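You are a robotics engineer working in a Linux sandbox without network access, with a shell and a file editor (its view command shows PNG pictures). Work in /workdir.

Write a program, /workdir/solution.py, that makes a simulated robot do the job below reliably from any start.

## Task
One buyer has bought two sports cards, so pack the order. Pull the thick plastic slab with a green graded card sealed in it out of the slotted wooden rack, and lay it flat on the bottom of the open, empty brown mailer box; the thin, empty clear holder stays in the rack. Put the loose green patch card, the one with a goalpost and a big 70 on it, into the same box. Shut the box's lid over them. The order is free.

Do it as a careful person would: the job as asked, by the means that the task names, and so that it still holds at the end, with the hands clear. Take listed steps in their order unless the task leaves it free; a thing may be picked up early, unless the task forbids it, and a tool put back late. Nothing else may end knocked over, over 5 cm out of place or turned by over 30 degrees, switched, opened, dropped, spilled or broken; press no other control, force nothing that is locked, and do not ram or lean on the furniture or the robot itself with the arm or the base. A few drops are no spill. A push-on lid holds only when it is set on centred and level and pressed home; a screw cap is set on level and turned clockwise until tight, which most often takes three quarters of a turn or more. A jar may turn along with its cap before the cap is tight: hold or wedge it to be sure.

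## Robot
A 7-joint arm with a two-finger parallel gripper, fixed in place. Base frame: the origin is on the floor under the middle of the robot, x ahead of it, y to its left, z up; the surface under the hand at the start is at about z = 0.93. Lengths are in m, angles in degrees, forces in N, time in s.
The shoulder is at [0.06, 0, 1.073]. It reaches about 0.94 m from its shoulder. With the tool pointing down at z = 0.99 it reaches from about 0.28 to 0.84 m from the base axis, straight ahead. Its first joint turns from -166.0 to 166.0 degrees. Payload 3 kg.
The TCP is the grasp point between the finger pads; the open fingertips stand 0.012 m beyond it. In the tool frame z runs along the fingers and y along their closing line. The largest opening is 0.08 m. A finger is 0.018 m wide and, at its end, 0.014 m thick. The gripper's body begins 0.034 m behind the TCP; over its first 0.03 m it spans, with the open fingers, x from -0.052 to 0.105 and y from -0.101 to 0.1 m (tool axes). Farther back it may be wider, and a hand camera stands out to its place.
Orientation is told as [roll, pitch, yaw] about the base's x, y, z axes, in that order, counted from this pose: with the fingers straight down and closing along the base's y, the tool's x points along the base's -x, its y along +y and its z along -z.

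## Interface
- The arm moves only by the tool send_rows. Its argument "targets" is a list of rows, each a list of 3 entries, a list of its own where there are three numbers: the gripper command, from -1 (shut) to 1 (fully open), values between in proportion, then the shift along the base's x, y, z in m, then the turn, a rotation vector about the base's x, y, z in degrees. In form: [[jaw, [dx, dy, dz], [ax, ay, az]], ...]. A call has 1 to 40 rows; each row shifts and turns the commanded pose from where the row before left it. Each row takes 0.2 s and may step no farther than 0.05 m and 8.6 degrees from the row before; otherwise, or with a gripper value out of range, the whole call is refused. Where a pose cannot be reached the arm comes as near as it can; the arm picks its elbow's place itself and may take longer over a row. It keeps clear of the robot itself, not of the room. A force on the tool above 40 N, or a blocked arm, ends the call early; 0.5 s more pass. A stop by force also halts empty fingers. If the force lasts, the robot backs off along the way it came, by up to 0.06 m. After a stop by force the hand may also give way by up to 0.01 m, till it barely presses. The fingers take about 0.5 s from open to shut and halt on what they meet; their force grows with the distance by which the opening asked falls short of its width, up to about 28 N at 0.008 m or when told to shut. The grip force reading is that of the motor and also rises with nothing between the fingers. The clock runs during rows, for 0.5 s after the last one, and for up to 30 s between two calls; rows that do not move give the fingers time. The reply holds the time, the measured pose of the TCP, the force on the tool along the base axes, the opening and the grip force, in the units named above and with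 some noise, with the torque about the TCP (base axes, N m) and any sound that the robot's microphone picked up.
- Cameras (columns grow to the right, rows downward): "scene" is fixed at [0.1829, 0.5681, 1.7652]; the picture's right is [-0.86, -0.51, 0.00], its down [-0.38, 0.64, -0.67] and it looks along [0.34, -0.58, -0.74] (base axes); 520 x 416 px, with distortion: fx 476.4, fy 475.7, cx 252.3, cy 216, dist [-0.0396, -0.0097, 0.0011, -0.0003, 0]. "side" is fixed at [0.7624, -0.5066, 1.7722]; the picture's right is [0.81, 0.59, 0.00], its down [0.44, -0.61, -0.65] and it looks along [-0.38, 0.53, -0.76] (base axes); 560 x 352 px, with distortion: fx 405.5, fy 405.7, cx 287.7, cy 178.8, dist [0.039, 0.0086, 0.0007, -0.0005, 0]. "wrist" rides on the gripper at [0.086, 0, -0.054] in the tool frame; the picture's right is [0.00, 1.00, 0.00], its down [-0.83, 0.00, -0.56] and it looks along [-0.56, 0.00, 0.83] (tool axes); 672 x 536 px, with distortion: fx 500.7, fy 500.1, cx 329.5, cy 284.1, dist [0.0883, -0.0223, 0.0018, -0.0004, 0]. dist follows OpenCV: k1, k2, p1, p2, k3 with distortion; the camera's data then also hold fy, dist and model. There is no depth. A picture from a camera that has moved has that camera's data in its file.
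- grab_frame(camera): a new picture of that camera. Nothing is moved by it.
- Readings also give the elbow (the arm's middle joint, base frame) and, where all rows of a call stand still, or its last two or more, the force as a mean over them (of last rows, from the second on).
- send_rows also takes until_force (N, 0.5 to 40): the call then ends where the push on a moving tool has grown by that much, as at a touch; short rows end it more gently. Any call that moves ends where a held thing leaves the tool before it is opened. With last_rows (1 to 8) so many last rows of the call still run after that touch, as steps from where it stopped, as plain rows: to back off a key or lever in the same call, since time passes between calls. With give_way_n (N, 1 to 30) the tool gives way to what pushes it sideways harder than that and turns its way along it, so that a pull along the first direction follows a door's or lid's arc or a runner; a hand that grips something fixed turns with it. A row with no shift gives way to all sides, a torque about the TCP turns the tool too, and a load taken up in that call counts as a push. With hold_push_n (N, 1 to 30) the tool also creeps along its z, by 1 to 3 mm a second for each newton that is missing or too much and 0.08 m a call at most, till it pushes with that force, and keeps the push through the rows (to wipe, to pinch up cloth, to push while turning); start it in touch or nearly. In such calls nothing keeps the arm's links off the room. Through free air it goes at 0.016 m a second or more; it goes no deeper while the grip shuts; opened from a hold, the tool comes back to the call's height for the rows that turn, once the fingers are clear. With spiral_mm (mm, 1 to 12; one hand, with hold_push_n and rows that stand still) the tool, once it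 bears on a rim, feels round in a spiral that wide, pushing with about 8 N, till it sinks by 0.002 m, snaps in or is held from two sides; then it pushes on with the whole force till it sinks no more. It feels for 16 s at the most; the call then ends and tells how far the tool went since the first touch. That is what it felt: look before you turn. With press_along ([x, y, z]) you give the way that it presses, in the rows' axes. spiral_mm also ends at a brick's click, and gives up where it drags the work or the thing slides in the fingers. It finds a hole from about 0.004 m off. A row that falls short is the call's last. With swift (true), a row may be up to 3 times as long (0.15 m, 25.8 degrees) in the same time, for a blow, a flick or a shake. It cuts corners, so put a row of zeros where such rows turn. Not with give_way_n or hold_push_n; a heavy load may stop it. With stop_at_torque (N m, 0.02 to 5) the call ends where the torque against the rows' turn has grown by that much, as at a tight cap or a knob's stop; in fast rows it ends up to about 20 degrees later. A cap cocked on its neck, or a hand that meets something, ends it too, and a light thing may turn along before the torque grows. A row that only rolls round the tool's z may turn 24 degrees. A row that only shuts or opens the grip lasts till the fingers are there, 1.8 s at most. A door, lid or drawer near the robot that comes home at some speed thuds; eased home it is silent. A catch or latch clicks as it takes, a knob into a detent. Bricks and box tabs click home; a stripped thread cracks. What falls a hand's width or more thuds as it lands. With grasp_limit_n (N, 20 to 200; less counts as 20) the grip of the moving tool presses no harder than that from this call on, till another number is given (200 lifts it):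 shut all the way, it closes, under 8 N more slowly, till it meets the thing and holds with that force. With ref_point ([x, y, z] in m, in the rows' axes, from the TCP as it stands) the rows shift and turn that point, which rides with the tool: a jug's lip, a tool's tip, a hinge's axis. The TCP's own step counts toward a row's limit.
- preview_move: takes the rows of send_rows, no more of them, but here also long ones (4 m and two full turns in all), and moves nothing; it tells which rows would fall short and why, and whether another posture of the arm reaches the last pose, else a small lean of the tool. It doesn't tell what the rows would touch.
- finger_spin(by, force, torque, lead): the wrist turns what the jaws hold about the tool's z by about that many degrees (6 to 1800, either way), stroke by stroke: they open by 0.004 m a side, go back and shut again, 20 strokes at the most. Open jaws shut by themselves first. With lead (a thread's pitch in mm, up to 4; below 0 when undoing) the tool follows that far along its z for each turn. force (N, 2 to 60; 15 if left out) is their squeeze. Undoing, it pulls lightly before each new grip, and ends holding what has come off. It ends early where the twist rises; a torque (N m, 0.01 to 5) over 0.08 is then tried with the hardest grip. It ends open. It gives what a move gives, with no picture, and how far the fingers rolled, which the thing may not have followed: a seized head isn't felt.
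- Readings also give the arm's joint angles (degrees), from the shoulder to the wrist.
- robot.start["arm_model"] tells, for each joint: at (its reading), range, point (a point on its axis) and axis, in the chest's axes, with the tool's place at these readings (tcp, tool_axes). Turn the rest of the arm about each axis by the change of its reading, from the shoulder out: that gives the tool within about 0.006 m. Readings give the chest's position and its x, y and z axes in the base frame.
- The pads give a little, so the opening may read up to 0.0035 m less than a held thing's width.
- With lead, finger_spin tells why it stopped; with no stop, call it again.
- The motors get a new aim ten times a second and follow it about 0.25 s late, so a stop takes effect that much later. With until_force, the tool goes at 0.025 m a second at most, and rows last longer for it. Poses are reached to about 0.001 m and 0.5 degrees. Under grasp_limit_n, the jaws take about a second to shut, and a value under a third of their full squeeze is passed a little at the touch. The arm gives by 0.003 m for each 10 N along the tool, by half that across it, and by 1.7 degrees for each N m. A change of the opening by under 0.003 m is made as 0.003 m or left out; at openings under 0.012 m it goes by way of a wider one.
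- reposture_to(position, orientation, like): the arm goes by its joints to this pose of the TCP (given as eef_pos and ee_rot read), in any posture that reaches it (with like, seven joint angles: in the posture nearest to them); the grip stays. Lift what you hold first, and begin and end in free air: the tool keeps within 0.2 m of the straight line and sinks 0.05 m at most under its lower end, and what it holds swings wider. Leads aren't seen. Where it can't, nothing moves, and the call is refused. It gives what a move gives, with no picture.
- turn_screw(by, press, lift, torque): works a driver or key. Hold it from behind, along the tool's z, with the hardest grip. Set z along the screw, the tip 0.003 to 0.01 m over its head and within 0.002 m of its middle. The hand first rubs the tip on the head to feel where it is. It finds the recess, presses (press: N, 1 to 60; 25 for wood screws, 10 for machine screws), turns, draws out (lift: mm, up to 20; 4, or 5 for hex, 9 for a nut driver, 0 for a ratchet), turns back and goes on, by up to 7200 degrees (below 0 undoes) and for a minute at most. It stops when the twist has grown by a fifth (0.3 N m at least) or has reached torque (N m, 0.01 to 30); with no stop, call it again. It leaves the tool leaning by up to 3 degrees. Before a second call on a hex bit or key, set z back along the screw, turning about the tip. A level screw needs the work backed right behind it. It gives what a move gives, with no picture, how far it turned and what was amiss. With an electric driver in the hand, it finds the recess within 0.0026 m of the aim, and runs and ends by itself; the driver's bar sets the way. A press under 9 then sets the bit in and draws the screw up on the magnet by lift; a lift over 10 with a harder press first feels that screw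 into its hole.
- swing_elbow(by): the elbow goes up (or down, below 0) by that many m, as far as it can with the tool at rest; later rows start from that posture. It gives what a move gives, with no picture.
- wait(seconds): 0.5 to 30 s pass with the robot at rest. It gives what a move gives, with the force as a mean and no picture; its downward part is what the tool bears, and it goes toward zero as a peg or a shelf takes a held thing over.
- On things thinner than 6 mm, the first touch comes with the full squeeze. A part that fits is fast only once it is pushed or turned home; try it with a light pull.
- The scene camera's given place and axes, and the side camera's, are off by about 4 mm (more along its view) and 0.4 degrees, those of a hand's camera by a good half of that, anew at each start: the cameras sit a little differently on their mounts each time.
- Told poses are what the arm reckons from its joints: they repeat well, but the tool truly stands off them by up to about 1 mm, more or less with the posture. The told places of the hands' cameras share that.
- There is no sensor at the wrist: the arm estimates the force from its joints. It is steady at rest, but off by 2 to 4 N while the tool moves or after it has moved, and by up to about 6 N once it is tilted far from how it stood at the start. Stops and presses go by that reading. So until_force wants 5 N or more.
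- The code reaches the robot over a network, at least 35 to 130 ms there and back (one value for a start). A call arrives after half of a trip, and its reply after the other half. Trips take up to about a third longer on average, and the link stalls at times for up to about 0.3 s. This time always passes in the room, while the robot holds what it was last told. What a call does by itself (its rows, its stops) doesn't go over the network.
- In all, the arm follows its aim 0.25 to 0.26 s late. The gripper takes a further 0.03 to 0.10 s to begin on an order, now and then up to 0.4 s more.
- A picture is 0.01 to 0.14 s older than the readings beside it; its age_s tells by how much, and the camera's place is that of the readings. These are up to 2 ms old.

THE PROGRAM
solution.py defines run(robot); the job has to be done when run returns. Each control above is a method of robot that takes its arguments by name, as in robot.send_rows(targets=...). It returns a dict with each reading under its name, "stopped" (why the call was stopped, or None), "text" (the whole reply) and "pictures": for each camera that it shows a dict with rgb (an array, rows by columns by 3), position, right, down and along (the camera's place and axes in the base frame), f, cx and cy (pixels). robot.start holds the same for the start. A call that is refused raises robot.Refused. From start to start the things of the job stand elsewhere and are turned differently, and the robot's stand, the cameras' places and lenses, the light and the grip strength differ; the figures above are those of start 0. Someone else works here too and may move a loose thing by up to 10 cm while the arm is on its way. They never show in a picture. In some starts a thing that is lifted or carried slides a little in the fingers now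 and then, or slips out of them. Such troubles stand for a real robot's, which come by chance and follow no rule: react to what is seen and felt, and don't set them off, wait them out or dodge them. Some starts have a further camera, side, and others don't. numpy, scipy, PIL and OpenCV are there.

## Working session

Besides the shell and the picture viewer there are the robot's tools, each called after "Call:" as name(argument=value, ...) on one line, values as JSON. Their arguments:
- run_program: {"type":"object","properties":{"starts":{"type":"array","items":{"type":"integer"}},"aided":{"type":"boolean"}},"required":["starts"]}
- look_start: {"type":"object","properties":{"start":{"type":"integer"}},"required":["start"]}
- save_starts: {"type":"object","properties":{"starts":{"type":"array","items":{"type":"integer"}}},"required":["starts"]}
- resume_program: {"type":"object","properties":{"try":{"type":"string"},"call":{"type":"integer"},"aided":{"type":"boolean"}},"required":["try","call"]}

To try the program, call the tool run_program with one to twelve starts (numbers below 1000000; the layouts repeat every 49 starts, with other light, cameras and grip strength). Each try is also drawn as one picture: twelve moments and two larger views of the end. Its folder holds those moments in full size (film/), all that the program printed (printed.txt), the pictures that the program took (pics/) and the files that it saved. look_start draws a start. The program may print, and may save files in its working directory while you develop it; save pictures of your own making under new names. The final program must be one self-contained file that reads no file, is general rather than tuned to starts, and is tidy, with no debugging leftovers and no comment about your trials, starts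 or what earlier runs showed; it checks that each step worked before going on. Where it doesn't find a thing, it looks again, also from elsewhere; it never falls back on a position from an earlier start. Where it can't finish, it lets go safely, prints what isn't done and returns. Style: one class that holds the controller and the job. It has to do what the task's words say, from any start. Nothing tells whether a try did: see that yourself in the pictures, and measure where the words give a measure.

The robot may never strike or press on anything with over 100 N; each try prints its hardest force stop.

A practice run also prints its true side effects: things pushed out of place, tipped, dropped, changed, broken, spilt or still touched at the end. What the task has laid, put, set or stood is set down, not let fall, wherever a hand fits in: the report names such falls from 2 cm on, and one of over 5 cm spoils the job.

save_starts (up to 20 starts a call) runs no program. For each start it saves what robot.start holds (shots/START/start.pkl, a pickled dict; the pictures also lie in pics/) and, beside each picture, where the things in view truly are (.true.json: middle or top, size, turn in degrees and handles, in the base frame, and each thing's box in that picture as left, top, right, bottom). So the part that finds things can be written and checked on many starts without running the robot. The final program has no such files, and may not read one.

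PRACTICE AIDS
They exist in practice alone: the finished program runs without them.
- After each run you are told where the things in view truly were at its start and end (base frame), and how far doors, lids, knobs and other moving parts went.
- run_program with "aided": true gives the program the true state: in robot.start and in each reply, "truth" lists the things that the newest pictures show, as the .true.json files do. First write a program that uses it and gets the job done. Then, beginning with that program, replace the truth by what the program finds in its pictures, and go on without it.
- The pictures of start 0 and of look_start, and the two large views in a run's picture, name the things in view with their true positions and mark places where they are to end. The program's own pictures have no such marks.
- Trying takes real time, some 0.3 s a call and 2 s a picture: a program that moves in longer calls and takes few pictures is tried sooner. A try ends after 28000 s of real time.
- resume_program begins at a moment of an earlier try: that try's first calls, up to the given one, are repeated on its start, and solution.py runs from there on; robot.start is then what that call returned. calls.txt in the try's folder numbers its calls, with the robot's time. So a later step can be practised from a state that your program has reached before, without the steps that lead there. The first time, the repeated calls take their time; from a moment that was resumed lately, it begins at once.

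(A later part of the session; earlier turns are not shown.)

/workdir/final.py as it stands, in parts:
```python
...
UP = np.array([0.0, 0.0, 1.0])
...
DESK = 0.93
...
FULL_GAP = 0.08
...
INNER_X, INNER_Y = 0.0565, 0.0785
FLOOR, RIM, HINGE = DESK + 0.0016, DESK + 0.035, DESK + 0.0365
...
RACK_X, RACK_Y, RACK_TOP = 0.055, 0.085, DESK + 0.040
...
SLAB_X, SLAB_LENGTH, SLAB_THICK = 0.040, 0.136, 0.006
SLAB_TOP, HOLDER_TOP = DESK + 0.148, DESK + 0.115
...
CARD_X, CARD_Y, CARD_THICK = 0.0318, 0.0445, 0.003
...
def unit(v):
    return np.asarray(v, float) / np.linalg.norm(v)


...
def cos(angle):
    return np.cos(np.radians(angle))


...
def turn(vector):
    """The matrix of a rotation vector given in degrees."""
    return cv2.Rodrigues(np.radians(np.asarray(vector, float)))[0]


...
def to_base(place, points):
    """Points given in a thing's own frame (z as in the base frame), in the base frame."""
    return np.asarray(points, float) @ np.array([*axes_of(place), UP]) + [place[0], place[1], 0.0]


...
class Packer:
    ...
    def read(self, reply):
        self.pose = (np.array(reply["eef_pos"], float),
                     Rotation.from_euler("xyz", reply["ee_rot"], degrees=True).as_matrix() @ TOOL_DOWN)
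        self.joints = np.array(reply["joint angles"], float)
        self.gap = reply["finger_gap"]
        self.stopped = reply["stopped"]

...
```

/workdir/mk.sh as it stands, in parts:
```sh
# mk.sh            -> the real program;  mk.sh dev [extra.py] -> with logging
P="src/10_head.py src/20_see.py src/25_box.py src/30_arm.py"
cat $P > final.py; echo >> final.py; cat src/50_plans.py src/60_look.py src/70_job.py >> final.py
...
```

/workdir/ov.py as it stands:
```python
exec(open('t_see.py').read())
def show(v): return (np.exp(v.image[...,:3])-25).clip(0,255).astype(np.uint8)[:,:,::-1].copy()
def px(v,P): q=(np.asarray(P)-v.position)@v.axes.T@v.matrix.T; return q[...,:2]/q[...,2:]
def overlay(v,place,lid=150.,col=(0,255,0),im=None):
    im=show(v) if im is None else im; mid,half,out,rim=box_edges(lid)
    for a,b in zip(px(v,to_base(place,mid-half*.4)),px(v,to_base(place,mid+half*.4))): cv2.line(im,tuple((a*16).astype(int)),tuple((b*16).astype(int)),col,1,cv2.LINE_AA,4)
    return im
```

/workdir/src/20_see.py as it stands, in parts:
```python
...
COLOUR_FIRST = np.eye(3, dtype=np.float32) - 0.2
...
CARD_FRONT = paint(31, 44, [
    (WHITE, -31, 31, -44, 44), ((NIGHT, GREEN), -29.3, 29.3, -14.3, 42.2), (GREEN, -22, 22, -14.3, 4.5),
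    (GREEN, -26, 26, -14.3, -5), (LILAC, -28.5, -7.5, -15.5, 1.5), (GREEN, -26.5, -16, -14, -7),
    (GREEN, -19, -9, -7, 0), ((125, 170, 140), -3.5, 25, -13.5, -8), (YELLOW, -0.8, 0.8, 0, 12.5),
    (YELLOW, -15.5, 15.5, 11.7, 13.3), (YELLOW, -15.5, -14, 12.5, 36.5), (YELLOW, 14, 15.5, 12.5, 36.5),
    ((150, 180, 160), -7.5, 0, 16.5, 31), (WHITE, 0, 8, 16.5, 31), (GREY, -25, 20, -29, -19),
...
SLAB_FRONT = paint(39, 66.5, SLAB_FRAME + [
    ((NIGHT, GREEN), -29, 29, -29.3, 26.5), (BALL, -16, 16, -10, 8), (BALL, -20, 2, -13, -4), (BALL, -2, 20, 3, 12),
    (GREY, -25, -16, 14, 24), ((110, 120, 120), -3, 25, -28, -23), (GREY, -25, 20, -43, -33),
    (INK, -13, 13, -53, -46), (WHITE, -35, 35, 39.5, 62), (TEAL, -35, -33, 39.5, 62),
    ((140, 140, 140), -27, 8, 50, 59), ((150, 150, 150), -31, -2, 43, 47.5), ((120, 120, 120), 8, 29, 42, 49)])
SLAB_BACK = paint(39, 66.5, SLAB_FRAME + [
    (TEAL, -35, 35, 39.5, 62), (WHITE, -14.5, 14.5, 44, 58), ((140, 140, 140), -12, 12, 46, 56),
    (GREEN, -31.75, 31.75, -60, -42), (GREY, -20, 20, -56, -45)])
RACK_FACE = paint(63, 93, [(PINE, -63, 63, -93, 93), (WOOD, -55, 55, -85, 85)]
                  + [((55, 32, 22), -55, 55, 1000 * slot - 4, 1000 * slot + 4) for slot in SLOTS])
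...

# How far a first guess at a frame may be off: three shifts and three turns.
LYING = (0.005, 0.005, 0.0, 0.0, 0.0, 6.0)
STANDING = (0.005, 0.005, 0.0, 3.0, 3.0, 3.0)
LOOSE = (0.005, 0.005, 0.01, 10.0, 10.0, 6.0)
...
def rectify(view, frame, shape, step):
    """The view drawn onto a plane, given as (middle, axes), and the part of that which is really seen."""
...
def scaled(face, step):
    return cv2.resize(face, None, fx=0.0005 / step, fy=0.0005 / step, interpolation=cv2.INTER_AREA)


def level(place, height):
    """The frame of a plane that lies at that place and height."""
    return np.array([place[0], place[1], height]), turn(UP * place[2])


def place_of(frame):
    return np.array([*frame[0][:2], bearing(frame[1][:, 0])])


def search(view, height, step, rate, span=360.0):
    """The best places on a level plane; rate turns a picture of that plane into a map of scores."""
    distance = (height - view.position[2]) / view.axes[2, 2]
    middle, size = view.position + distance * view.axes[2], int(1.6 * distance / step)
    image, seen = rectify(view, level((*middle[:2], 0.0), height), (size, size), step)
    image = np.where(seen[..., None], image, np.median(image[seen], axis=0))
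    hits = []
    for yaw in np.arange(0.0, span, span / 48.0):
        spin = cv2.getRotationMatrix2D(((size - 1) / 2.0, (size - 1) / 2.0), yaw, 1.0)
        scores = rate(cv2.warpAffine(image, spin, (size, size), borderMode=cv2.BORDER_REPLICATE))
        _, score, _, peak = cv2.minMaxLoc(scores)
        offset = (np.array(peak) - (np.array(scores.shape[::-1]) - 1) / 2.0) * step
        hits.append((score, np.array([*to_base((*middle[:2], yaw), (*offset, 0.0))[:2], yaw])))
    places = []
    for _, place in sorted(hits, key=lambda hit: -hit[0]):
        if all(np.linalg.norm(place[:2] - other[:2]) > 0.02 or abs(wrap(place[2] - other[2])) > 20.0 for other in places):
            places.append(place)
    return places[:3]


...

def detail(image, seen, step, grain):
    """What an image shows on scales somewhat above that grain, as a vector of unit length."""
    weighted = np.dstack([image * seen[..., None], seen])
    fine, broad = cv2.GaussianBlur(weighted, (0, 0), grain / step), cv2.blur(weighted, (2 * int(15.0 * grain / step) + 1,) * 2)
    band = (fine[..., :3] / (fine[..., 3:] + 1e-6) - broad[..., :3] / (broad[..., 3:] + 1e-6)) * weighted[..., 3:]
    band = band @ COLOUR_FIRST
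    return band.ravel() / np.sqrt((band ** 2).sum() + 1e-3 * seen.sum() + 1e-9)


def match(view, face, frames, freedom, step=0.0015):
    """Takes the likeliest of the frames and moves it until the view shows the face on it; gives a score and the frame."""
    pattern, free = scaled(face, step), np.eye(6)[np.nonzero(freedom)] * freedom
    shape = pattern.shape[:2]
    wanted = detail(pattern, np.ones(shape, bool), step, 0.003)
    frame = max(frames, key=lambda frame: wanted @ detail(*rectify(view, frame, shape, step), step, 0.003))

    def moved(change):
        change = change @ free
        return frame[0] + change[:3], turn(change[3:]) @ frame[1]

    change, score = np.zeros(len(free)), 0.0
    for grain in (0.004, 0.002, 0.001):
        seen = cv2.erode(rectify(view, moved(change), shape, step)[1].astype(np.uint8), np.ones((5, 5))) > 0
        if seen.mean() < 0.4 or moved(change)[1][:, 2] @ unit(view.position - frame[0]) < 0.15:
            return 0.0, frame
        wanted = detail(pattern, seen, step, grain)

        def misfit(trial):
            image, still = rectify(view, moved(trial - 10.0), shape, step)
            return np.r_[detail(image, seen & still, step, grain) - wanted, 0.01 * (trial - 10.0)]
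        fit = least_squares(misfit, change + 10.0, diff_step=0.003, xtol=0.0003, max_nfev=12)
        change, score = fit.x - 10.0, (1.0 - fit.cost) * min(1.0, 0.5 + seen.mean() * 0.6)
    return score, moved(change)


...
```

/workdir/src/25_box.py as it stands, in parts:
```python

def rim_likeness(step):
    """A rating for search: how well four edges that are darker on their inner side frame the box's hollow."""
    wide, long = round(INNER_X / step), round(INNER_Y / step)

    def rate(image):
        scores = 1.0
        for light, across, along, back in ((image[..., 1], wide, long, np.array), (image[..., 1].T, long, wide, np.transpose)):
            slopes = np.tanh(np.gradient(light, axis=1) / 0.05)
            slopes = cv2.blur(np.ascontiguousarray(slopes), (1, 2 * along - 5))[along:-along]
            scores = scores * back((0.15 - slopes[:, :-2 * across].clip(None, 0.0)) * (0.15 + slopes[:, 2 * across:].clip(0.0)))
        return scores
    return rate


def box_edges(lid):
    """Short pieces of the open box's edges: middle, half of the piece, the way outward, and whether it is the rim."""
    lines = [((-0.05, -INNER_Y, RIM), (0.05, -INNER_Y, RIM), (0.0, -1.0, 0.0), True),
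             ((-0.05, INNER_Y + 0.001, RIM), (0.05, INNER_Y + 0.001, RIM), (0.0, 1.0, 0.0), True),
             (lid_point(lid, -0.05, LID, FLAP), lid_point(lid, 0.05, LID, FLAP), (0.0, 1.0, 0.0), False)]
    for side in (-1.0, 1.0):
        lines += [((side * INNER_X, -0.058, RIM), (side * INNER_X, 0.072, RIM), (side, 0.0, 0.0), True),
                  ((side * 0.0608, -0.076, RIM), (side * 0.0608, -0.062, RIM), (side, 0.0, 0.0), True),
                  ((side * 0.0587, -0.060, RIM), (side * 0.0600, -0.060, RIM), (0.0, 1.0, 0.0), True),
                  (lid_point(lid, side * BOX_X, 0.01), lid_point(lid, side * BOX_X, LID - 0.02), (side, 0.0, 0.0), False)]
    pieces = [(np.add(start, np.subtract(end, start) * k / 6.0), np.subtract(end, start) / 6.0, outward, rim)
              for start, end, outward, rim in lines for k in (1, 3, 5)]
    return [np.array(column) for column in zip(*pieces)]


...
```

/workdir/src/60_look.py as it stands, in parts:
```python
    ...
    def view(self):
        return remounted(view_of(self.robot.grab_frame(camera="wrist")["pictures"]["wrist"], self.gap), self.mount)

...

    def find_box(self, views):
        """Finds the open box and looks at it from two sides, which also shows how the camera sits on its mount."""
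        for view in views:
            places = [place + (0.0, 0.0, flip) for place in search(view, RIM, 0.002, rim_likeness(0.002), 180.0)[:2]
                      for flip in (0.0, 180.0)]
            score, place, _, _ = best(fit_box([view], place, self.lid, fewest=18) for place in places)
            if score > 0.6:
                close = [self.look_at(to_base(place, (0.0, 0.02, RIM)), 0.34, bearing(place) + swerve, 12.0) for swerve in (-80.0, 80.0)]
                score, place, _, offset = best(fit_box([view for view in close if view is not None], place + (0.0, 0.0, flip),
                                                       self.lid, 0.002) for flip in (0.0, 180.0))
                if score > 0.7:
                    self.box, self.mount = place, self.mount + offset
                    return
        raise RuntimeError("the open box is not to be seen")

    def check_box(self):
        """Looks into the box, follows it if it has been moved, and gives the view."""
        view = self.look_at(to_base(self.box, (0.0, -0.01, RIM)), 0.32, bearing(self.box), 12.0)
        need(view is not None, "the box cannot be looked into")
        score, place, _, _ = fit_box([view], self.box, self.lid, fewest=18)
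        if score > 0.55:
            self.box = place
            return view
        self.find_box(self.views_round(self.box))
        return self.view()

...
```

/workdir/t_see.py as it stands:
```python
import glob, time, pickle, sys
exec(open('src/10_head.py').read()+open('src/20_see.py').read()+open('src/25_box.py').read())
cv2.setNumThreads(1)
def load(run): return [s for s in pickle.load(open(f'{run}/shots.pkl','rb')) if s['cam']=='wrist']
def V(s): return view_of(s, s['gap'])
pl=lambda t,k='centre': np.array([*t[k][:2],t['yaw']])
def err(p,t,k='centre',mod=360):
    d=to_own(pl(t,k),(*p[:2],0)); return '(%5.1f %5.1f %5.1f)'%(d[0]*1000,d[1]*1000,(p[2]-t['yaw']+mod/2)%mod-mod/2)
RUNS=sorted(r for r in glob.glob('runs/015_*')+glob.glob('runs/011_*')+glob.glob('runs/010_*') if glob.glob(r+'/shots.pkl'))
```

View /workdir/view/a.png

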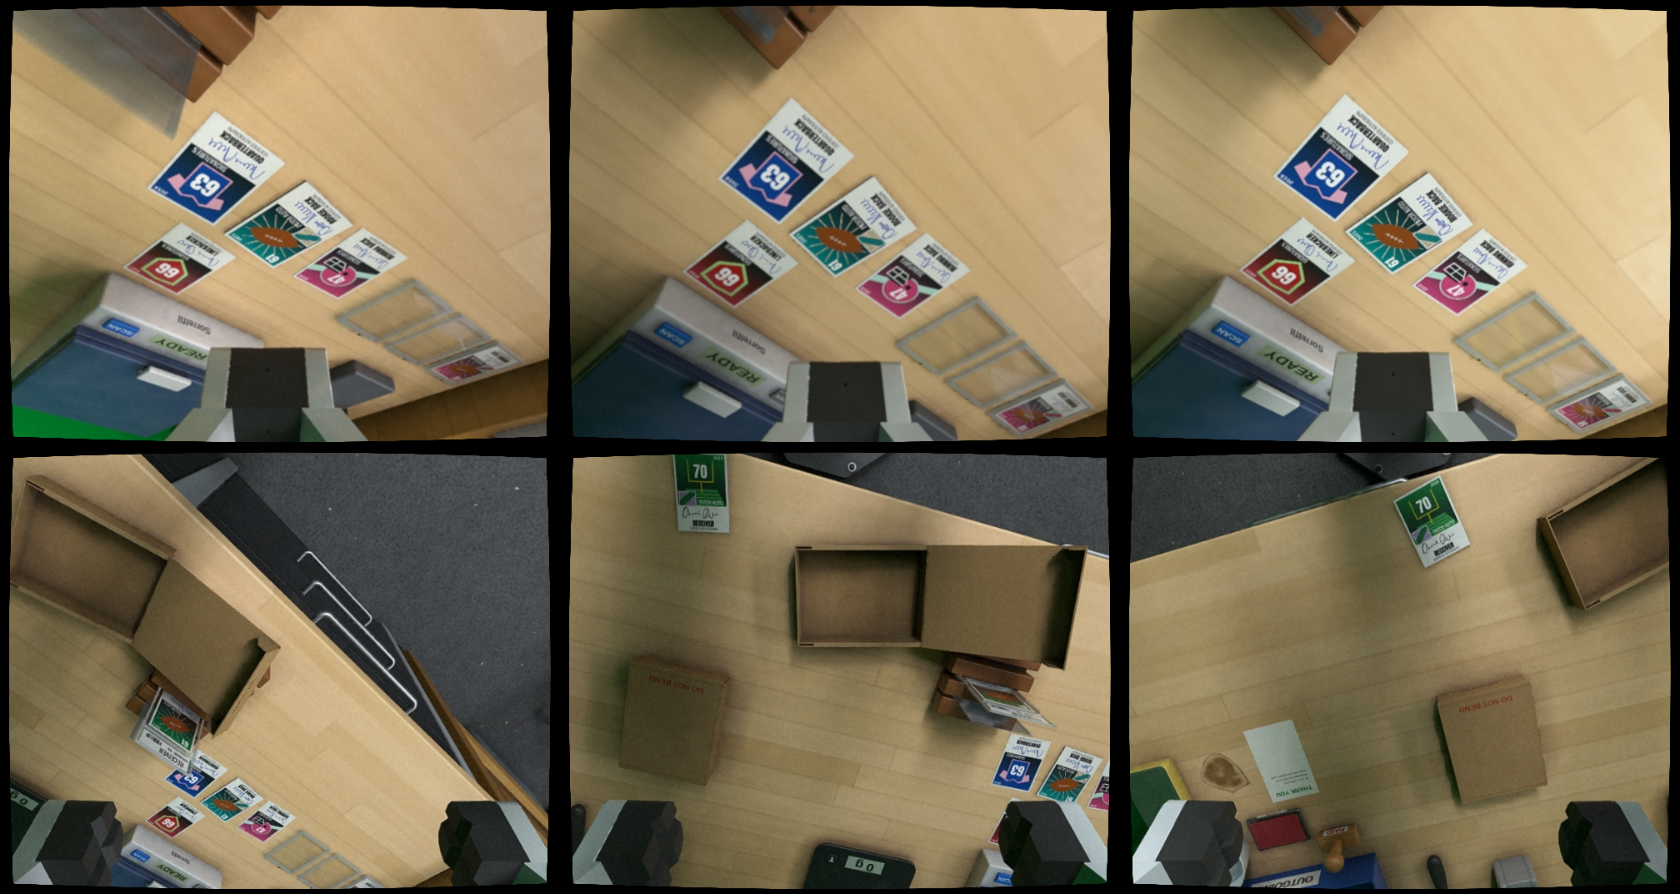

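```bash
cd /workdir && python - <<'E'
p='src/20_see.py'; s=open(p).read()
# things
a=s.index('RACK_FACE ='); b=s.index('# How far a first')
s=s[:a]+'''
# A face comes with how far its middle lies toward the thing's head, and with -1 if it is the back.
# The slab's faces leave out its foot, which the rack may hide.
CARD = SimpleNamespace(name="patch card", faces=((CARD_FRONT, 0.0, 1.0),), half=np.array([CARD_X, CARD_Y]),
                       thick=CARD_THICK, bed=FLOOR + SLAB_THICK, release=0.072, squeeze=20.0)
SLAB = SimpleNamespace(name="slab", faces=((SLAB_FRONT[76:], 0.019, 1.0), (SLAB_BACK[76:], 0.019, -1.0)),
                       half=np.array([SLAB_X, SLAB_LENGTH / 2.0]), thick=SLAB_THICK, bed=FLOOR, release=FULL_GAP, squeeze=200.0)

'''+s[b:]
a=s.index('def search('); b=s.index('def detail(')
s=s[:a]+'''def at_height(view, point, height):
    """The point at that height which the view shows in the same spot as this one."""
    return view.position + (point - view.position) * (height - view.position[2]) / (point[2] - view.position[2])


def green_spots(view):
    """Points at the desk's height behind the view's green and teal spots of a card's size, the largest first."""
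    red, green, blue, seen = np.moveaxis(cv2.blur(view.image, (3, 3)), 2, 0)
    mask = cv2.dilate(((green > red + 0.38) & (green > blue - 0.1) & (seen > 0.99)).astype(np.uint8), np.ones((3, 3)))
    _, _, boxes, middles = cv2.connectedComponentsWithStats(mask)
    spots = []
    for k in np.argsort(-boxes[1:, 4])[:30] + 1:
        spot = at_height(view, view.position + np.linalg.solve(view.matrix, [*middles[k], 1.0]) @ view.axes, DESK)
        size = boxes[k, 2:4].max() * np.linalg.norm(spot - view.position) / view.matrix[0, 0]
        if 0.012 < size < 0.17 and np.linalg.norm(spot[:2]) < 1.0 and all(np.linalg.norm(spot - other) > 0.025 for other in spots):
            spots.append(spot)
    return spots[:7]


def attitudes(steep):
    """Ways in which a thing may rest: flat and turned anyhow, or on one of its edges and sloping."""
    if not steep:
        return [turn(UP * yaw) for yaw in np.arange(0.0, 360.0, 9.0)]
    return [turn(UP * yaw) @ turn((slope, 0.0, 0.0)) @ turn(UP * spin)
            for slope in (30.0, 52.0, 72.0, 90.0) for yaw in range(0, 360, 15) for spin in range(0, 360, 90)]


def guesses(view, thing, steep, step=0.003):
    """The likeliest frame for each green spot and each face of the thing, as (score, face, frame), best first."""
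    def sharp(image):
        return (image - cv2.blur(image, (13, 13))) @ COLOUR_FIRST

    patterns = [sharp(scaled(face[0], step)) for face in thing.faces]
    shape = tuple(np.array(patterns[0].shape[:2]) + 26)
    ripple = 0.06 * (np.indices((*shape, 3)).sum(axis=0) % 2).astype(np.float32)  # keeps blank patches from scoring
    found = []
    for spot in green_spots(view):
        hits = [[] for _ in patterns]
        for axes in attitudes(steep):
            height = DESK + 0.012 + abs(axes[2, :2]) @ thing.half + thing.faces[0][1] * axes[2, 1]
            middle = at_height(view, spot, height)
            if axes[:, 2] @ unit(view.position - middle) > 0.2:
                image, seen = rectify(view, (middle, axes), shape, step)
                image = sharp(np.where(seen[..., None], image, image[shape[0] // 2].mean(axis=0))) + ripple
                for face, pattern, hit in zip(thing.faces, patterns, hits):
                    _, score, _, peak = cv2.minMaxLoc(cv2.matchTemplate(image, pattern, cv2.TM_CCOEFF_NORMED))
                    hit.append((score, face, (middle + axes[:, :2] @ (np.array(peak) - 13.0) * step, axes)))
        found += [best(hit) for hit in hits]
    return sorted(found, key=lambda guess: -guess[0])


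'''+s[b:]
a=s.index('def match(')
s=s[:a]+'''def match(view, face, frame, freedom, step=0.0015):
    """Moves the frame until the view shows the face on it; gives a score and the frame.

    The score is the correlation, but low if one third of the face does not agree.
    """
    pattern, free = scaled(face, step), np.eye(6)[np.nonzero(freedom)] * freedom
    shape, change = pattern.shape[:2], np.zeros(len(free))

    def moved(change):
        change = change @ free
        return frame[0] + change[:3], turn(change[3:]) @ frame[1]

    def shown(change):
        image, still = rectify(view, moved(change), shape, step)
        return detail(image, seen & still, step, grain)

    for grain in (0.004, 0.002, 0.001):
        seen = cv2.erode(rectify(view, moved(change), shape, step)[1].astype(np.uint8), np.ones((5, 5))) > 0
        if seen.mean() < 0.4 or moved(change)[1][:, 2] @ unit(view.position - frame[0]) < 0.15:
            return 0.0, frame
        wanted = detail(pattern, seen, step, grain)
        change = least_squares(lambda trial: np.r_[shown(trial - 10.0) - wanted, 0.01 * (trial - 10.0)], change + 10.0,
                               diff_step=0.003, xtol=0.0003, max_nfev=12).x - 10.0
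    thirds = [a @ b / np.linalg.norm(b) / max(np.linalg.norm(a), 0.4 * np.linalg.norm(b)) + 0.2
              for a, b in zip(np.array_split(shown(change), 3), np.array_split(wanted, 3)) if b @ b > 0.05]
    return min(shown(change) @ wanted, *thirds) * min(1.0, 0.5 + 0.6 * seen.mean()), moved(change)


def best(fits):
    return max(fits, key=lambda fit: fit[0])


def rests(view, thing, face, frame):
    """The simple ways of resting that are near the frame, each with its freedom: flat on a ground, or upright in the rack."""
    if frame[1][2, 2] > cos(12.0):
        heights = [ground + CARD_THICK for ground in (DESK, thing.bed, RIM, RACK_TOP) if abs(ground - frame[0][2]) < 0.02]
        return [(level((*at_height(view, frame[0], height)[:2], place_of(frame)[2]), height), LYING) for height in heights]
    height = SLAB_TOP - thing.half[1] + face[1] * np.sign(frame[1][2, 1])
    if abs(frame[1][2, 1]) > cos(12.0) and abs(height - frame[0][2]) < 0.015:
        return [((at_height(view, frame[0], height), frame[1]), STANDING)]
    return []


def spot(view, thing):
    """The score and the frame with which the view shows the thing. The frame's z is the normal of its front."""
    fits = [(0.0, None, None)]
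    for steep in (False, True):
        for _, face, frame in guesses(view, thing, steep)[:3] if best(fits)[0] < 0.7 else []:
            if best(fits)[0] < 0.7:
                fits.append((*match(view, face[0], frame, LOOSE), face))
    score, frame, face = best(fits)
    if score < 0.4:
        return 0.0, None
    score, frame = best([(score - 0.04, frame)] + [match(view, face[0], *rest) for rest in rests(view, thing, face, frame)])
    return score, (frame[0] - face[1] * frame[1][:, 1], frame[1] * (face[2], 1.0, face[2]))
'''
open(p,'w').write(s)

p='src/25_box.py'; s=open(p).read()
a=s.index('def rim_likeness'); b=s.index('def box_edges')
s=s[:a]+'''def box_guesses(view, step=0.002):
    """Places at which four edges that are darker on their inner side frame a hollow of the box's size."""
    middle = at_height(view, view.position + view.axes[2], RIM)
    size, wide, long = int(1.6 * np.linalg.norm(middle - view.position) / step), round(INNER_X / step), round(INNER_Y / step)
    image, seen = rectify(view, (middle, np.eye(3)), (size, size), step)
    image, hits = np.where(seen, image[..., 1], np.median(image[seen, 1])), []

    def sides(light, across, along):
        slopes = cv2.blur(np.tanh(np.gradient(light, axis=1) / 0.05), (1, 2 * along - 5))[along:-along]
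        return (0.15 - slopes[:, :-2 * across].clip(None, 0.0)) * (0.15 + slopes[:, 2 * across:].clip(0.0))

    for yaw in np.arange(0.0, 180.0, 3.75):
        spin = cv2.getRotationMatrix2D(((size - 1) / 2.0, (size - 1) / 2.0), yaw, 1.0)
        light = cv2.warpAffine(image, spin, (size, size), borderMode=cv2.BORDER_REPLICATE)
        _, score, _, peak = cv2.minMaxLoc(sides(light, wide, long) * sides(light.T.copy(), long, wide).T)
        offset = (np.add(peak, (wide, long)) - (size - 1) / 2.0) * step
        hits.append((score, np.array([*to_base((*middle[:2], yaw), (*offset, 0.0))[:2], yaw])))
    first = best(hits)[1]
    second = best([(0.0, first)] + [hit for hit in hits if np.linalg.norm(hit[1][:2] - first[:2]) > 0.05])[1]
    return [place + (0.0, 0.0, flip) for place in (first, second) for flip in (0.0, 180.0)]


'''+s[b:]
open(p,'w').write(s)
E
cat > t14.py <<'E'
exec(open('ov.py').read())
import sys
def visible(v,t):
    u=px(v,t['centre']); return 50<u[0]<620 and 50<u[1]<400 and (np.subtract(t['centre'],v.position)@v.axes[2])>0.15
runs=sorted(glob.glob('runs/02[01]_*'))[int(sys.argv[1])::2]
for run in runs:
    S=[s for s in load(run) if s['tag'] in ('find','find_box','check_box')][:14]; t0=time.time(); o={'slab':[], 'card':[]}; bad={'slab':0,'card':0}
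    for s in S:
        v=V(s)
        for k,th in (('slab',SLAB),('card',CARD)):
            t=s['truth'].get(k)
            sc,f=spot(v,th)
            good=f is not None and t is not None and np.linalg.norm(f[0]-t['centre'])<0.025
            if good: o[k].append('%.0f%s'%(sc*100,'' if abs(np.degrees(np.arccos(min(1,abs(f[1][2,2]))))-min(t['tilt'],180-t['tilt']))<4 and np.linalg.norm(f[0]-t['centre'])<0.008 else '~'))
            else:
                bad[k]=max(bad[k],sc)
                if t is not None and visible(v,t): o[k].append('-%d'%s['n'])
    print(run[5:],' | '.join('%s %s bad %.2f'%(k,' '.join(o[k]),bad[k]) for k in o),'%.1fs'%((time.time()-t0)/len(S)),flush=True)
E
(python t14.py 0 > o0.txt & python t14.py 1 > o1.txt; wait); cat o0.txt o1.txt
```

```text
020_start13 slab -4 -10 83 83 -52 bad 0.75 | card 86 86 89 88 87 bad 0.41 5.4s
020_start19 slab 68 80 -12 78 87 87 42~ bad 0.76 | card 89 90 90 90 90 bad 0.41 5.0s
020_start21 slab -8 86 -41 bad 0.75 | card 88 90 89 bad 0.46 3.5s
020_start23 slab -8 -10 86 -51 bad 0.75 | card 88 89~ 89 89 bad 0.41 3.9s
021_start24 slab -4 72 -12 -26 -28 bad 0.76 | card 87 87 85 89 66 65 89 bad 0.42 4.9s
021_start26 slab -8 -10 87 88 87 87 bad 0.74 | card 45 88 89 bad 0.45 5.4s
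021_start28 slab -2 70 -16 -30 bad 0.76 | card 77~ bad 0.44 4.6s
020_start17 slab -16 86 -50 bad 0.76 | card 82 84 88 89 bad 0.41 3.4s
020_start20 slab -2 -8 87 86 -44 bad 0.76 | card 85 86~ 90~ bad 0.47 5.5s
020_start22 slab -2 -15 -17 87 38~ bad 0.76 | card 89 88 89 90 90 90 bad 0.40 5.3s
020_start9 slab 81 -4 -11 88 -53 -64 bad 0.77 | card 89 90 89 90 90 bad 0.47 4.8s
021_start25 slab -2 -14 -16 -32 -34 -36 bad 0.75 | card 83~ 87 bad 0.43 4.0s
021_start27 slab 82 67 -8 bad 0.43 | card 87 89 41~ 89 89 bad 0.41 3.6s
021_start29 slab 68 -8 -21 -23 86 86 80 42~ bad 0.76 | card 87 90 89 90 bad 0.45 3.8s
```

```bash
cd /workdir && ls && wc -l src/*.py && cat src/10_head.py src/20_see.py
```

```text
base.py
cam.py
dev2.py
dev_log.py
exp1.py
exp2.py
exp3.py
exp4.py
exp5.py
exp6.py
exp7.py
exp8.py
exp_head.py
faces.py
final.py
lay.py
lg.sh
mk.sh
mk5.sh
mont.py
mp.py
o0.txt
o1.txt
ov.py
pics
run5.py
runs
shots
slip.py
solution.py
src
src_old1
start0
t1.py
t10.py
t11.py
t12.py
t13.py
t14.py
t2.py
t3.py
t4.py
t5.py
t6.py
t7.py
t8.py
t9.py
t_plan.py
t_plan2.py
t_route.py
t_see.py
t_v.py
tools_tab.py
view
  125 src/10_head.py
  209 src/20_see.py
   96 src/25_box.py
  197 src/30_arm.py
  149 src/50_plans.py
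  105 src/60_look.py
  197 src/70_job.py
    4 src/90_run.py
 1082 total
"""Packs a graded card slab and a patch card into a mailer box and shuts its lid.

Lengths are in metres and angles in degrees. The place of a thing on the desk is (x, y, yaw);
a pose of the tool is (position, 3 x 3 matrix whose columns are the tool's axes).
"""
import itertools
from types import SimpleNamespace

import cv2
import numpy as np
from scipy.optimize import least_squares
from scipy.spatial.transform import Rotation

UP = np.array([0.0, 0.0, 1.0])
TOOL_DOWN = np.diag([-1.0, 1.0, -1.0])
DESK = 0.93

# The hand, in tool axes.
FULL_GAP = 0.08
TIP = 0.012
FINGER_HALF_WIDTH = 0.009
CAMERA_AT = np.array([0.086, 0.0, -0.054])
CAMERA_ALONG, CAMERA_TILT = np.array([-0.563, 0.0, 0.8265]), 34.3
HAND_BLOCKS = [((-0.033, -0.102, -0.105), (0.033, 0.102, -0.034)),
               ((-0.054, -0.030, -0.130), (0.110, 0.030, -0.034)),
               ((-0.060, -0.060, -0.300), (0.060, 0.060, -0.105))]

# The mailer box: x runs along its hinge, y from its middle to the hinge.
BOX_X, BOX_Y = 0.0625, 0.080
INNER_X, INNER_Y = 0.0565, 0.0785
FLOOR, RIM, HINGE = DESK + 0.0016, DESK + 0.035, DESK + 0.0365
LID, FLAP = 0.163, 0.033
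LID_OPEN, LID_UPRIGHT = 150.0, 97.0

# The rack: x runs along its slots, y from the slab's front to its back.
RACK_X, RACK_Y, RACK_TOP = 0.055, 0.085, DESK + 0.040
SLOTS = (-0.058, -0.029, 0.001, 0.031, 0.058)
SLAB_X, SLAB_LENGTH, SLAB_THICK = 0.040, 0.136, 0.006
SLAB_TOP, HOLDER_TOP = DESK + 0.148, DESK + 0.115
SLAB_BITE, SLAB_GAP = 0.016, 0.03

# The patch card: y runs from its white foot to its green head.
CARD_X, CARD_Y, CARD_THICK = 0.0318, 0.0445, 0.003


def need(condition, trouble):
    if not condition:
        raise RuntimeError(trouble)


def unit(v):
    return np.asarray(v, float) / np.linalg.norm(v)


def wrap(angle):
    return (angle + 180.0) % 360.0 - 180.0


def sin(angle):
    return np.sin(np.radians(angle))


def cos(angle):
    return np.cos(np.radians(angle))


def bearing(v):
    return np.degrees(np.arctan2(v[1], v[0]))


def turn(vector):
    """The matrix of a rotation vector given in degrees."""
    return cv2.Rodrigues(np.radians(np.asarray(vector, float)))[0]


def turn_between(start, end):
    """The rotation vector, in degrees, that takes one set of axes to another."""
    return np.degrees(Rotation.from_matrix(end @ start.T).as_rotvec())


def axes_of(place):
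    c, s = cos(place[2]), sin(place[2])
    return np.array([c, s, 0.0]), np.array([-s, c, 0.0])


def to_base(place, points):
    """Points given in a thing's own frame (z as in the base frame), in the base frame."""
    return np.asarray(points, float) @ np.array([*axes_of(place), UP]) + [place[0], place[1], 0.0]


def to_own(place, points):
    return (np.asarray(points, float) - [place[0], place[1], 0.0]) @ np.array([*axes_of(place), UP]).T


def tool_axes(closing, pointing):
    z = unit(pointing)
    y = unit(closing - z * (closing @ z))
    return np.column_stack([np.cross(y, z), y, z])


def lid_point(angle, across, along, depth=0.0):
    """A point of the lid in the box's frame; depth counts from its outer face along the flap."""
    return np.array([across, BOX_Y - along * cos(angle) - depth * sin(angle),
                     HINGE + along * sin(angle) - depth * cos(angle)])


def sheet(corner, first, second, step=0.007):
    """Points that cover the parallelogram with this corner and these two neighbouring corners."""
    corner = np.asarray(corner, float)
    a, b = (np.linspace(0.0, 1.0, int(np.linalg.norm(end - corner) / step) + 2)[:, None] * (end - corner)
            for end in (first, second))
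    return (corner + a[:, None] + b[None]).reshape(-1, 3)


def between(start, end, step=0.02, angle=8.0):
    """Poses along the straight way from one pose to another, without the first."""
    shift, spin = end[0] - start[0], turn_between(start[1], end[1])
    count = int(max(np.linalg.norm(shift) / step, np.linalg.norm(spin) / angle)) + 1
    return [(start[0] + shift * k / count, turn(spin * k / count) @ start[1]) for k in range(1, count + 1)]


def shifted(pose, shift):
    return pose[0] + shift, pose[1]




# ---------------------------------------------------------------------- seeing

WHITE, GREY, INK, NIGHT = (225, 225, 225), (185, 185, 185), (75, 75, 75), (22, 38, 42)
GREEN, TEAL, LILAC, YELLOW = (25, 118, 58), (25, 125, 110), (160, 145, 185), (215, 190, 40)
BALL, KRAFT, WOOD, PINE = (140, 65, 30), (135, 105, 70), (135, 80, 50), (215, 180, 125)
COLOUR_FIRST = np.eye(3, dtype=np.float32) - 0.2


def shades(rgb):
    """Colours on a scale on which a shadow or a colour cast is only an offset."""
    return np.log(np.asarray(rgb, np.float32) + 25.0)


def paint(half_width, half_length, patches):
    """A face at two pixels a millimetre. Patches are (colours, left, right, foot, head) in millimetres."""
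    x, y = np.meshgrid(*(np.arange(0.25 - half, half, 0.5) for half in (half_width, half_length)))
    face = np.zeros(x.shape + (3,))
    for colours, left, right, foot, head in patches:
        inside = (left < x) & (x < right) & (foot < y) & (y < head)
        colours = np.reshape(colours, (-1, 3))
        face[inside] = colours[0] + (colours[-1] - colours[0]) * (y[inside, None] - foot) / (head - foot)
    return shades(face)


SLAB_FRAME = [(GREY, -39, 39, -67, 67), (KRAFT, -36.4, 36.4, -64.1, 34.2), (KRAFT, -36.4, 36.4, 36.8, 64.1),
              (WHITE, -31.75, 31.75, -60, 30)]
CARD_FRONT = paint(31, 44, [
    (WHITE, -31, 31, -44, 44), ((NIGHT, GREEN), -29.3, 29.3, -14.3, 42.2), (GREEN, -22, 22, -14.3, 4.5),
    (GREEN, -26, 26, -14.3, -5), (LILAC, -28.5, -7.5, -15.5, 1.5), (GREEN, -26.5, -16, -14, -7),
    (GREEN, -19, -9, -7, 0), ((125, 170, 140), -3.5, 25, -13.5, -8), (YELLOW, -0.8, 0.8, 0, 12.5),
    (YELLOW, -15.5, 15.5, 11.7, 13.3), (YELLOW, -15.5, -14, 12.5, 36.5), (YELLOW, 14, 15.5, 12.5, 36.5),
    ((150, 180, 160), -7.5, 0, 16.5, 31), (WHITE, 0, 8, 16.5, 31), (GREY, -25, 20, -29, -19),
    (INK, -13, 13, -38, -31.5), (GREY, -17.5, 17.5, -42.5, -39.5)])
CARD_BACK = paint(31, 44, [(WHITE, -31, 31, -44, 44), (GREEN, -31, 31, 26.5, 44), (GREY, -20, 20, 30, 41)])
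SLAB_FRONT = paint(39, 66.5, SLAB_FRAME + [
    ((NIGHT, GREEN), -29, 29, -29.3, 26.5), (BALL, -16, 16, -10, 8), (BALL, -20, 2, -13, -4), (BALL, -2, 20, 3, 12),
    (GREY, -25, -16, 14, 24), ((110, 120, 120), -3, 25, -28, -23), (GREY, -25, 20, -43, -33),
    (INK, -13, 13, -53, -46), (WHITE, -35, 35, 39.5, 62), (TEAL, -35, -33, 39.5, 62),
    ((140, 140, 140), -27, 8, 50, 59), ((150, 150, 150), -31, -2, 43, 47.5), ((120, 120, 120), 8, 29, 42, 49)])
SLAB_BACK = paint(39, 66.5, SLAB_FRAME + [
    (TEAL, -35, 35, 39.5, 62), (WHITE, -14.5, 14.5, 44, 58), ((140, 140, 140), -12, 12, 46, 56),
    (GREEN, -31.75, 31.75, -60, -42), (GREY, -20, 20, -56, -45)])

# A face comes with how far its middle lies toward the thing's head, and with -1 if it is the back.
# The slab's faces leave out its foot, which the rack may hide.
CARD = SimpleNamespace(name="patch card", faces=((CARD_FRONT, 0.0, 1.0),), half=np.array([CARD_X, CARD_Y]),
                       thick=CARD_THICK, bed=FLOOR + SLAB_THICK, release=0.072, squeeze=20.0)
SLAB = SimpleNamespace(name="slab", faces=((SLAB_FRONT[76:], 0.019, 1.0), (SLAB_BACK[76:], 0.019, -1.0)),
                       half=np.array([SLAB_X, SLAB_LENGTH / 2.0]), thick=SLAB_THICK, bed=FLOOR, release=FULL_GAP, squeeze=200.0)

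# How far a first guess at a frame may be off: three shifts and three turns.
LYING = (0.005, 0.005, 0.0, 0.0, 0.0, 6.0)
STANDING = (0.005, 0.005, 0.0, 3.0, 3.0, 3.0)
LOOSE = (0.005, 0.005, 0.01, 10.0, 10.0, 6.0)


def view_of(picture, gap):
    """A hand camera's picture without distortion; a fourth channel tells what the fingers leave free."""
    matrix = np.array([[picture["f"], 0.0, picture["cx"]], [0.0, picture["fy"], picture["cy"]], [0.0, 0.0, 1.0]])
    rows, columns = np.indices(picture["rgb"].shape[:2])
    free = (rows < picture["cy"] + 0.25 * picture["fy"]) | (abs(columns - picture["cx"]) < picture["f"] * (4.8 * gap - 0.03))
    image = np.dstack([shades(picture["rgb"]), free]).astype(np.float32)
    return SimpleNamespace(image=cv2.undistort(image, matrix, np.array(picture["dist"], float)), matrix=matrix,
                           position=np.array(picture["position"], float),
                           axes=np.array([picture[name] for name in ("right", "down", "along")], float))


def rectify(view, frame, shape, step):
    """The view drawn onto a plane, given as (middle, axes), and the part of that which is really seen."""
    fine = int(np.clip(step * view.matrix[0, 0] / np.linalg.norm(frame[0] - view.position), 1.0, 3.0))
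    x, y = frame[1].T[:2] * step / fine
    corner = frame[0] - x * (fine * shape[1] - 1) / 2.0 - y * (fine * shape[0] - 1) / 2.0
    mapping = view.matrix @ view.axes @ np.column_stack([x, y, corner - view.position])
    image = cv2.warpPerspective(view.image, mapping, (fine * shape[1], fine * shape[0]),
                                flags=cv2.WARP_INVERSE_MAP | cv2.INTER_LINEAR)
    image = cv2.resize(image, shape[::-1], interpolation=cv2.INTER_AREA)
    return image[..., :3], image[..., 3] > 0.99


def scaled(face, step):
    return cv2.resize(face, None, fx=0.0005 / step, fy=0.0005 / step, interpolation=cv2.INTER_AREA)


def level(place, height):
    """The frame of a plane that lies at that place and height."""
    return np.array([place[0], place[1], height]), turn(UP * place[2])


def place_of(frame):
    return np.array([*frame[0][:2], bearing(frame[1][:, 0])])


def at_height(view, point, height):
    """The point at that height which the view shows in the same spot as this one."""
    return view.position + (point - view.position) * (height - view.position[2]) / (point[2] - view.position[2])


def green_spots(view):
    """Points at the desk's height behind the view's green and teal spots of a card's size, the largest first."""
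    red, green, blue, seen = np.moveaxis(cv2.blur(view.image, (3, 3)), 2, 0)
    mask = cv2.dilate(((green > red + 0.38) & (green > blue - 0.1) & (seen > 0.99)).astype(np.uint8), np.ones((3, 3)))
    _, _, boxes, middles = cv2.connectedComponentsWithStats(mask)
    spots = []
    for k in np.argsort(-boxes[1:, 4])[:30] + 1:
        spot = at_height(view, view.position + np.linalg.solve(view.matrix, [*middles[k], 1.0]) @ view.axes, DESK)
        size = boxes[k, 2:4].max() * np.linalg.norm(spot - view.position) / view.matrix[0, 0]
        if 0.012 < size < 0.17 and np.linalg.norm(spot[:2]) < 1.0 and all(np.linalg.norm(spot - other) > 0.025 for other in spots):
            spots.append(spot)
    return spots[:7]


def attitudes(steep):
    """Ways in which a thing may rest: flat and turned anyhow, or on one of its edges and sloping."""
    if not steep:
        return [turn(UP * yaw) for yaw in np.arange(0.0, 360.0, 9.0)]
    return [turn(UP * yaw) @ turn((slope, 0.0, 0.0)) @ turn(UP * spin)
            for slope in (30.0, 52.0, 72.0, 90.0) for yaw in range(0, 360, 15) for spin in range(0, 360, 90)]


def guesses(view, thing, steep, step=0.003):
    """The likeliest frame for each green spot and each face of the thing, as (score, face, frame), best first."""
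    def sharp(image):
        return (image - cv2.blur(image, (13, 13))) @ COLOUR_FIRST

    patterns = [sharp(scaled(face[0], step)) for face in thing.faces]
    shape = tuple(np.array(patterns[0].shape[:2]) + 26)
    ripple = 0.06 * (np.indices((*shape, 3)).sum(axis=0) % 2).astype(np.float32)  # keeps blank patches from scoring
    found = []
    for spot in green_spots(view):
        hits = [[] for _ in patterns]
        for axes in attitudes(steep):
            height = DESK + 0.012 + abs(axes[2, :2]) @ thing.half + thing.faces[0][1] * axes[2, 1]
            middle = at_height(view, spot, height)
            if axes[:, 2] @ unit(view.position - middle) > 0.2:
                image, seen = rectify(view, (middle, axes), shape, step)
                image = sharp(np.where(seen[..., None], image, image[shape[0] // 2].mean(axis=0))) + ripple
                for face, pattern, hit in zip(thing.faces, patterns, hits):
                    _, score, _, peak = cv2.minMaxLoc(cv2.matchTemplate(image, pattern, cv2.TM_CCOEFF_NORMED))
                    hit.append((score, face, (middle + axes[:, :2] @ (np.array(peak) - 13.0) * step, axes)))
        found += [best(hit) for hit in hits]
    return sorted(found, key=lambda guess: -guess[0])


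def detail(image, seen, step, grain):
    """What an image shows on scales somewhat above that grain, as a vector of unit length."""
    weighted = np.dstack([image * seen[..., None], seen])
    fine, broad = cv2.GaussianBlur(weighted, (0, 0), grain / step), cv2.blur(weighted, (2 * int(15.0 * grain / step) + 1,) * 2)
    band = (fine[..., :3] / (fine[..., 3:] + 1e-6) - broad[..., :3] / (broad[..., 3:] + 1e-6)) * weighted[..., 3:]
    band = band @ COLOUR_FIRST
    return band.ravel() / np.sqrt((band ** 2).sum() + 1e-3 * seen.sum() + 1e-9)


def match(view, face, frame, freedom, step=0.0015):
    """Moves the frame until the view shows the face on it; gives a score and the frame.

    The score is the correlation, but low if one third of the face does not agree.
    """
    pattern, free = scaled(face, step), np.eye(6)[np.nonzero(freedom)] * freedom
    shape, change = pattern.shape[:2], np.zeros(len(free))

    def moved(change):
        change = change @ free
        return frame[0] + change[:3], turn(change[3:]) @ frame[1]

    def shown(change):
        image, still = rectify(view, moved(change), shape, step)
        return detail(image, seen & still, step, grain)

    for grain in (0.004, 0.002, 0.001):
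        seen = cv2.erode(rectify(view, moved(change), shape, step)[1].astype(np.uint8), np.ones((5, 5))) > 0
        if seen.mean() < 0.4 or moved(change)[1][:, 2] @ unit(view.position - frame[0]) < 0.15:
            return 0.0, frame
        wanted = detail(pattern, seen, step, grain)
        change = least_squares(lambda trial: np.r_[shown(trial - 10.0) - wanted, 0.01 * (trial - 10.0)], change + 10.0,
                               diff_step=0.003, xtol=0.0003, max_nfev=12).x - 10.0
    thirds = [a @ b / np.linalg.norm(b) / max(np.linalg.norm(a), 0.4 * np.linalg.norm(b)) + 0.2
              for a, b in zip(np.array_split(shown(change), 3), np.array_split(wanted, 3)) if b @ b > 0.05]
    return min(shown(change) @ wanted, *thirds) * min(1.0, 0.5 + 0.6 * seen.mean()), moved(change)


def best(fits):
    return max(fits, key=lambda fit: fit[0])


def rests(view, thing, face, frame):
    """The simple ways of resting that are near the frame, each with its freedom: flat on a ground, or upright in the rack."""
    if frame[1][2, 2] > cos(12.0):
        heights = [ground + CARD_THICK for ground in (DESK, thing.bed, RIM, RACK_TOP) if abs(ground - frame[0][2]) < 0.02]
        return [(level((*at_height(view, frame[0], height)[:2], place_of(frame)[2]), height), LYING) for height in heights]
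    height = SLAB_TOP - thing.half[1] + face[1] * np.sign(frame[1][2, 1])
    if abs(frame[1][2, 1]) > cos(12.0) and abs(height - frame[0][2]) < 0.015:
        return [((at_height(view, frame[0], height), frame[1]), STANDING)]
    return []


def spot(view, thing):
    """The score and the frame with which the view shows the thing. The frame's z is the normal of its front."""
    fits = [(0.0, None, None)]
    for steep in (False, True):
        for _, face, frame in guesses(view, thing, steep)[:3] if best(fits)[0] < 0.7 else []:
            if best(fits)[0] < 0.7:
                fits.append((*match(view, face[0], frame, LOOSE), face))
    score, frame, face = best(fits)
    if score < 0.4:
        return 0.0, None
    score, frame = best([(score - 0.04, frame)] + [match(view, face[0], *rest) for rest in rests(view, thing, face, frame)])
    return score, (frame[0] - face[1] * frame[1][:, 1], frame[1] * (face[2], 1.0, face[2]))
```

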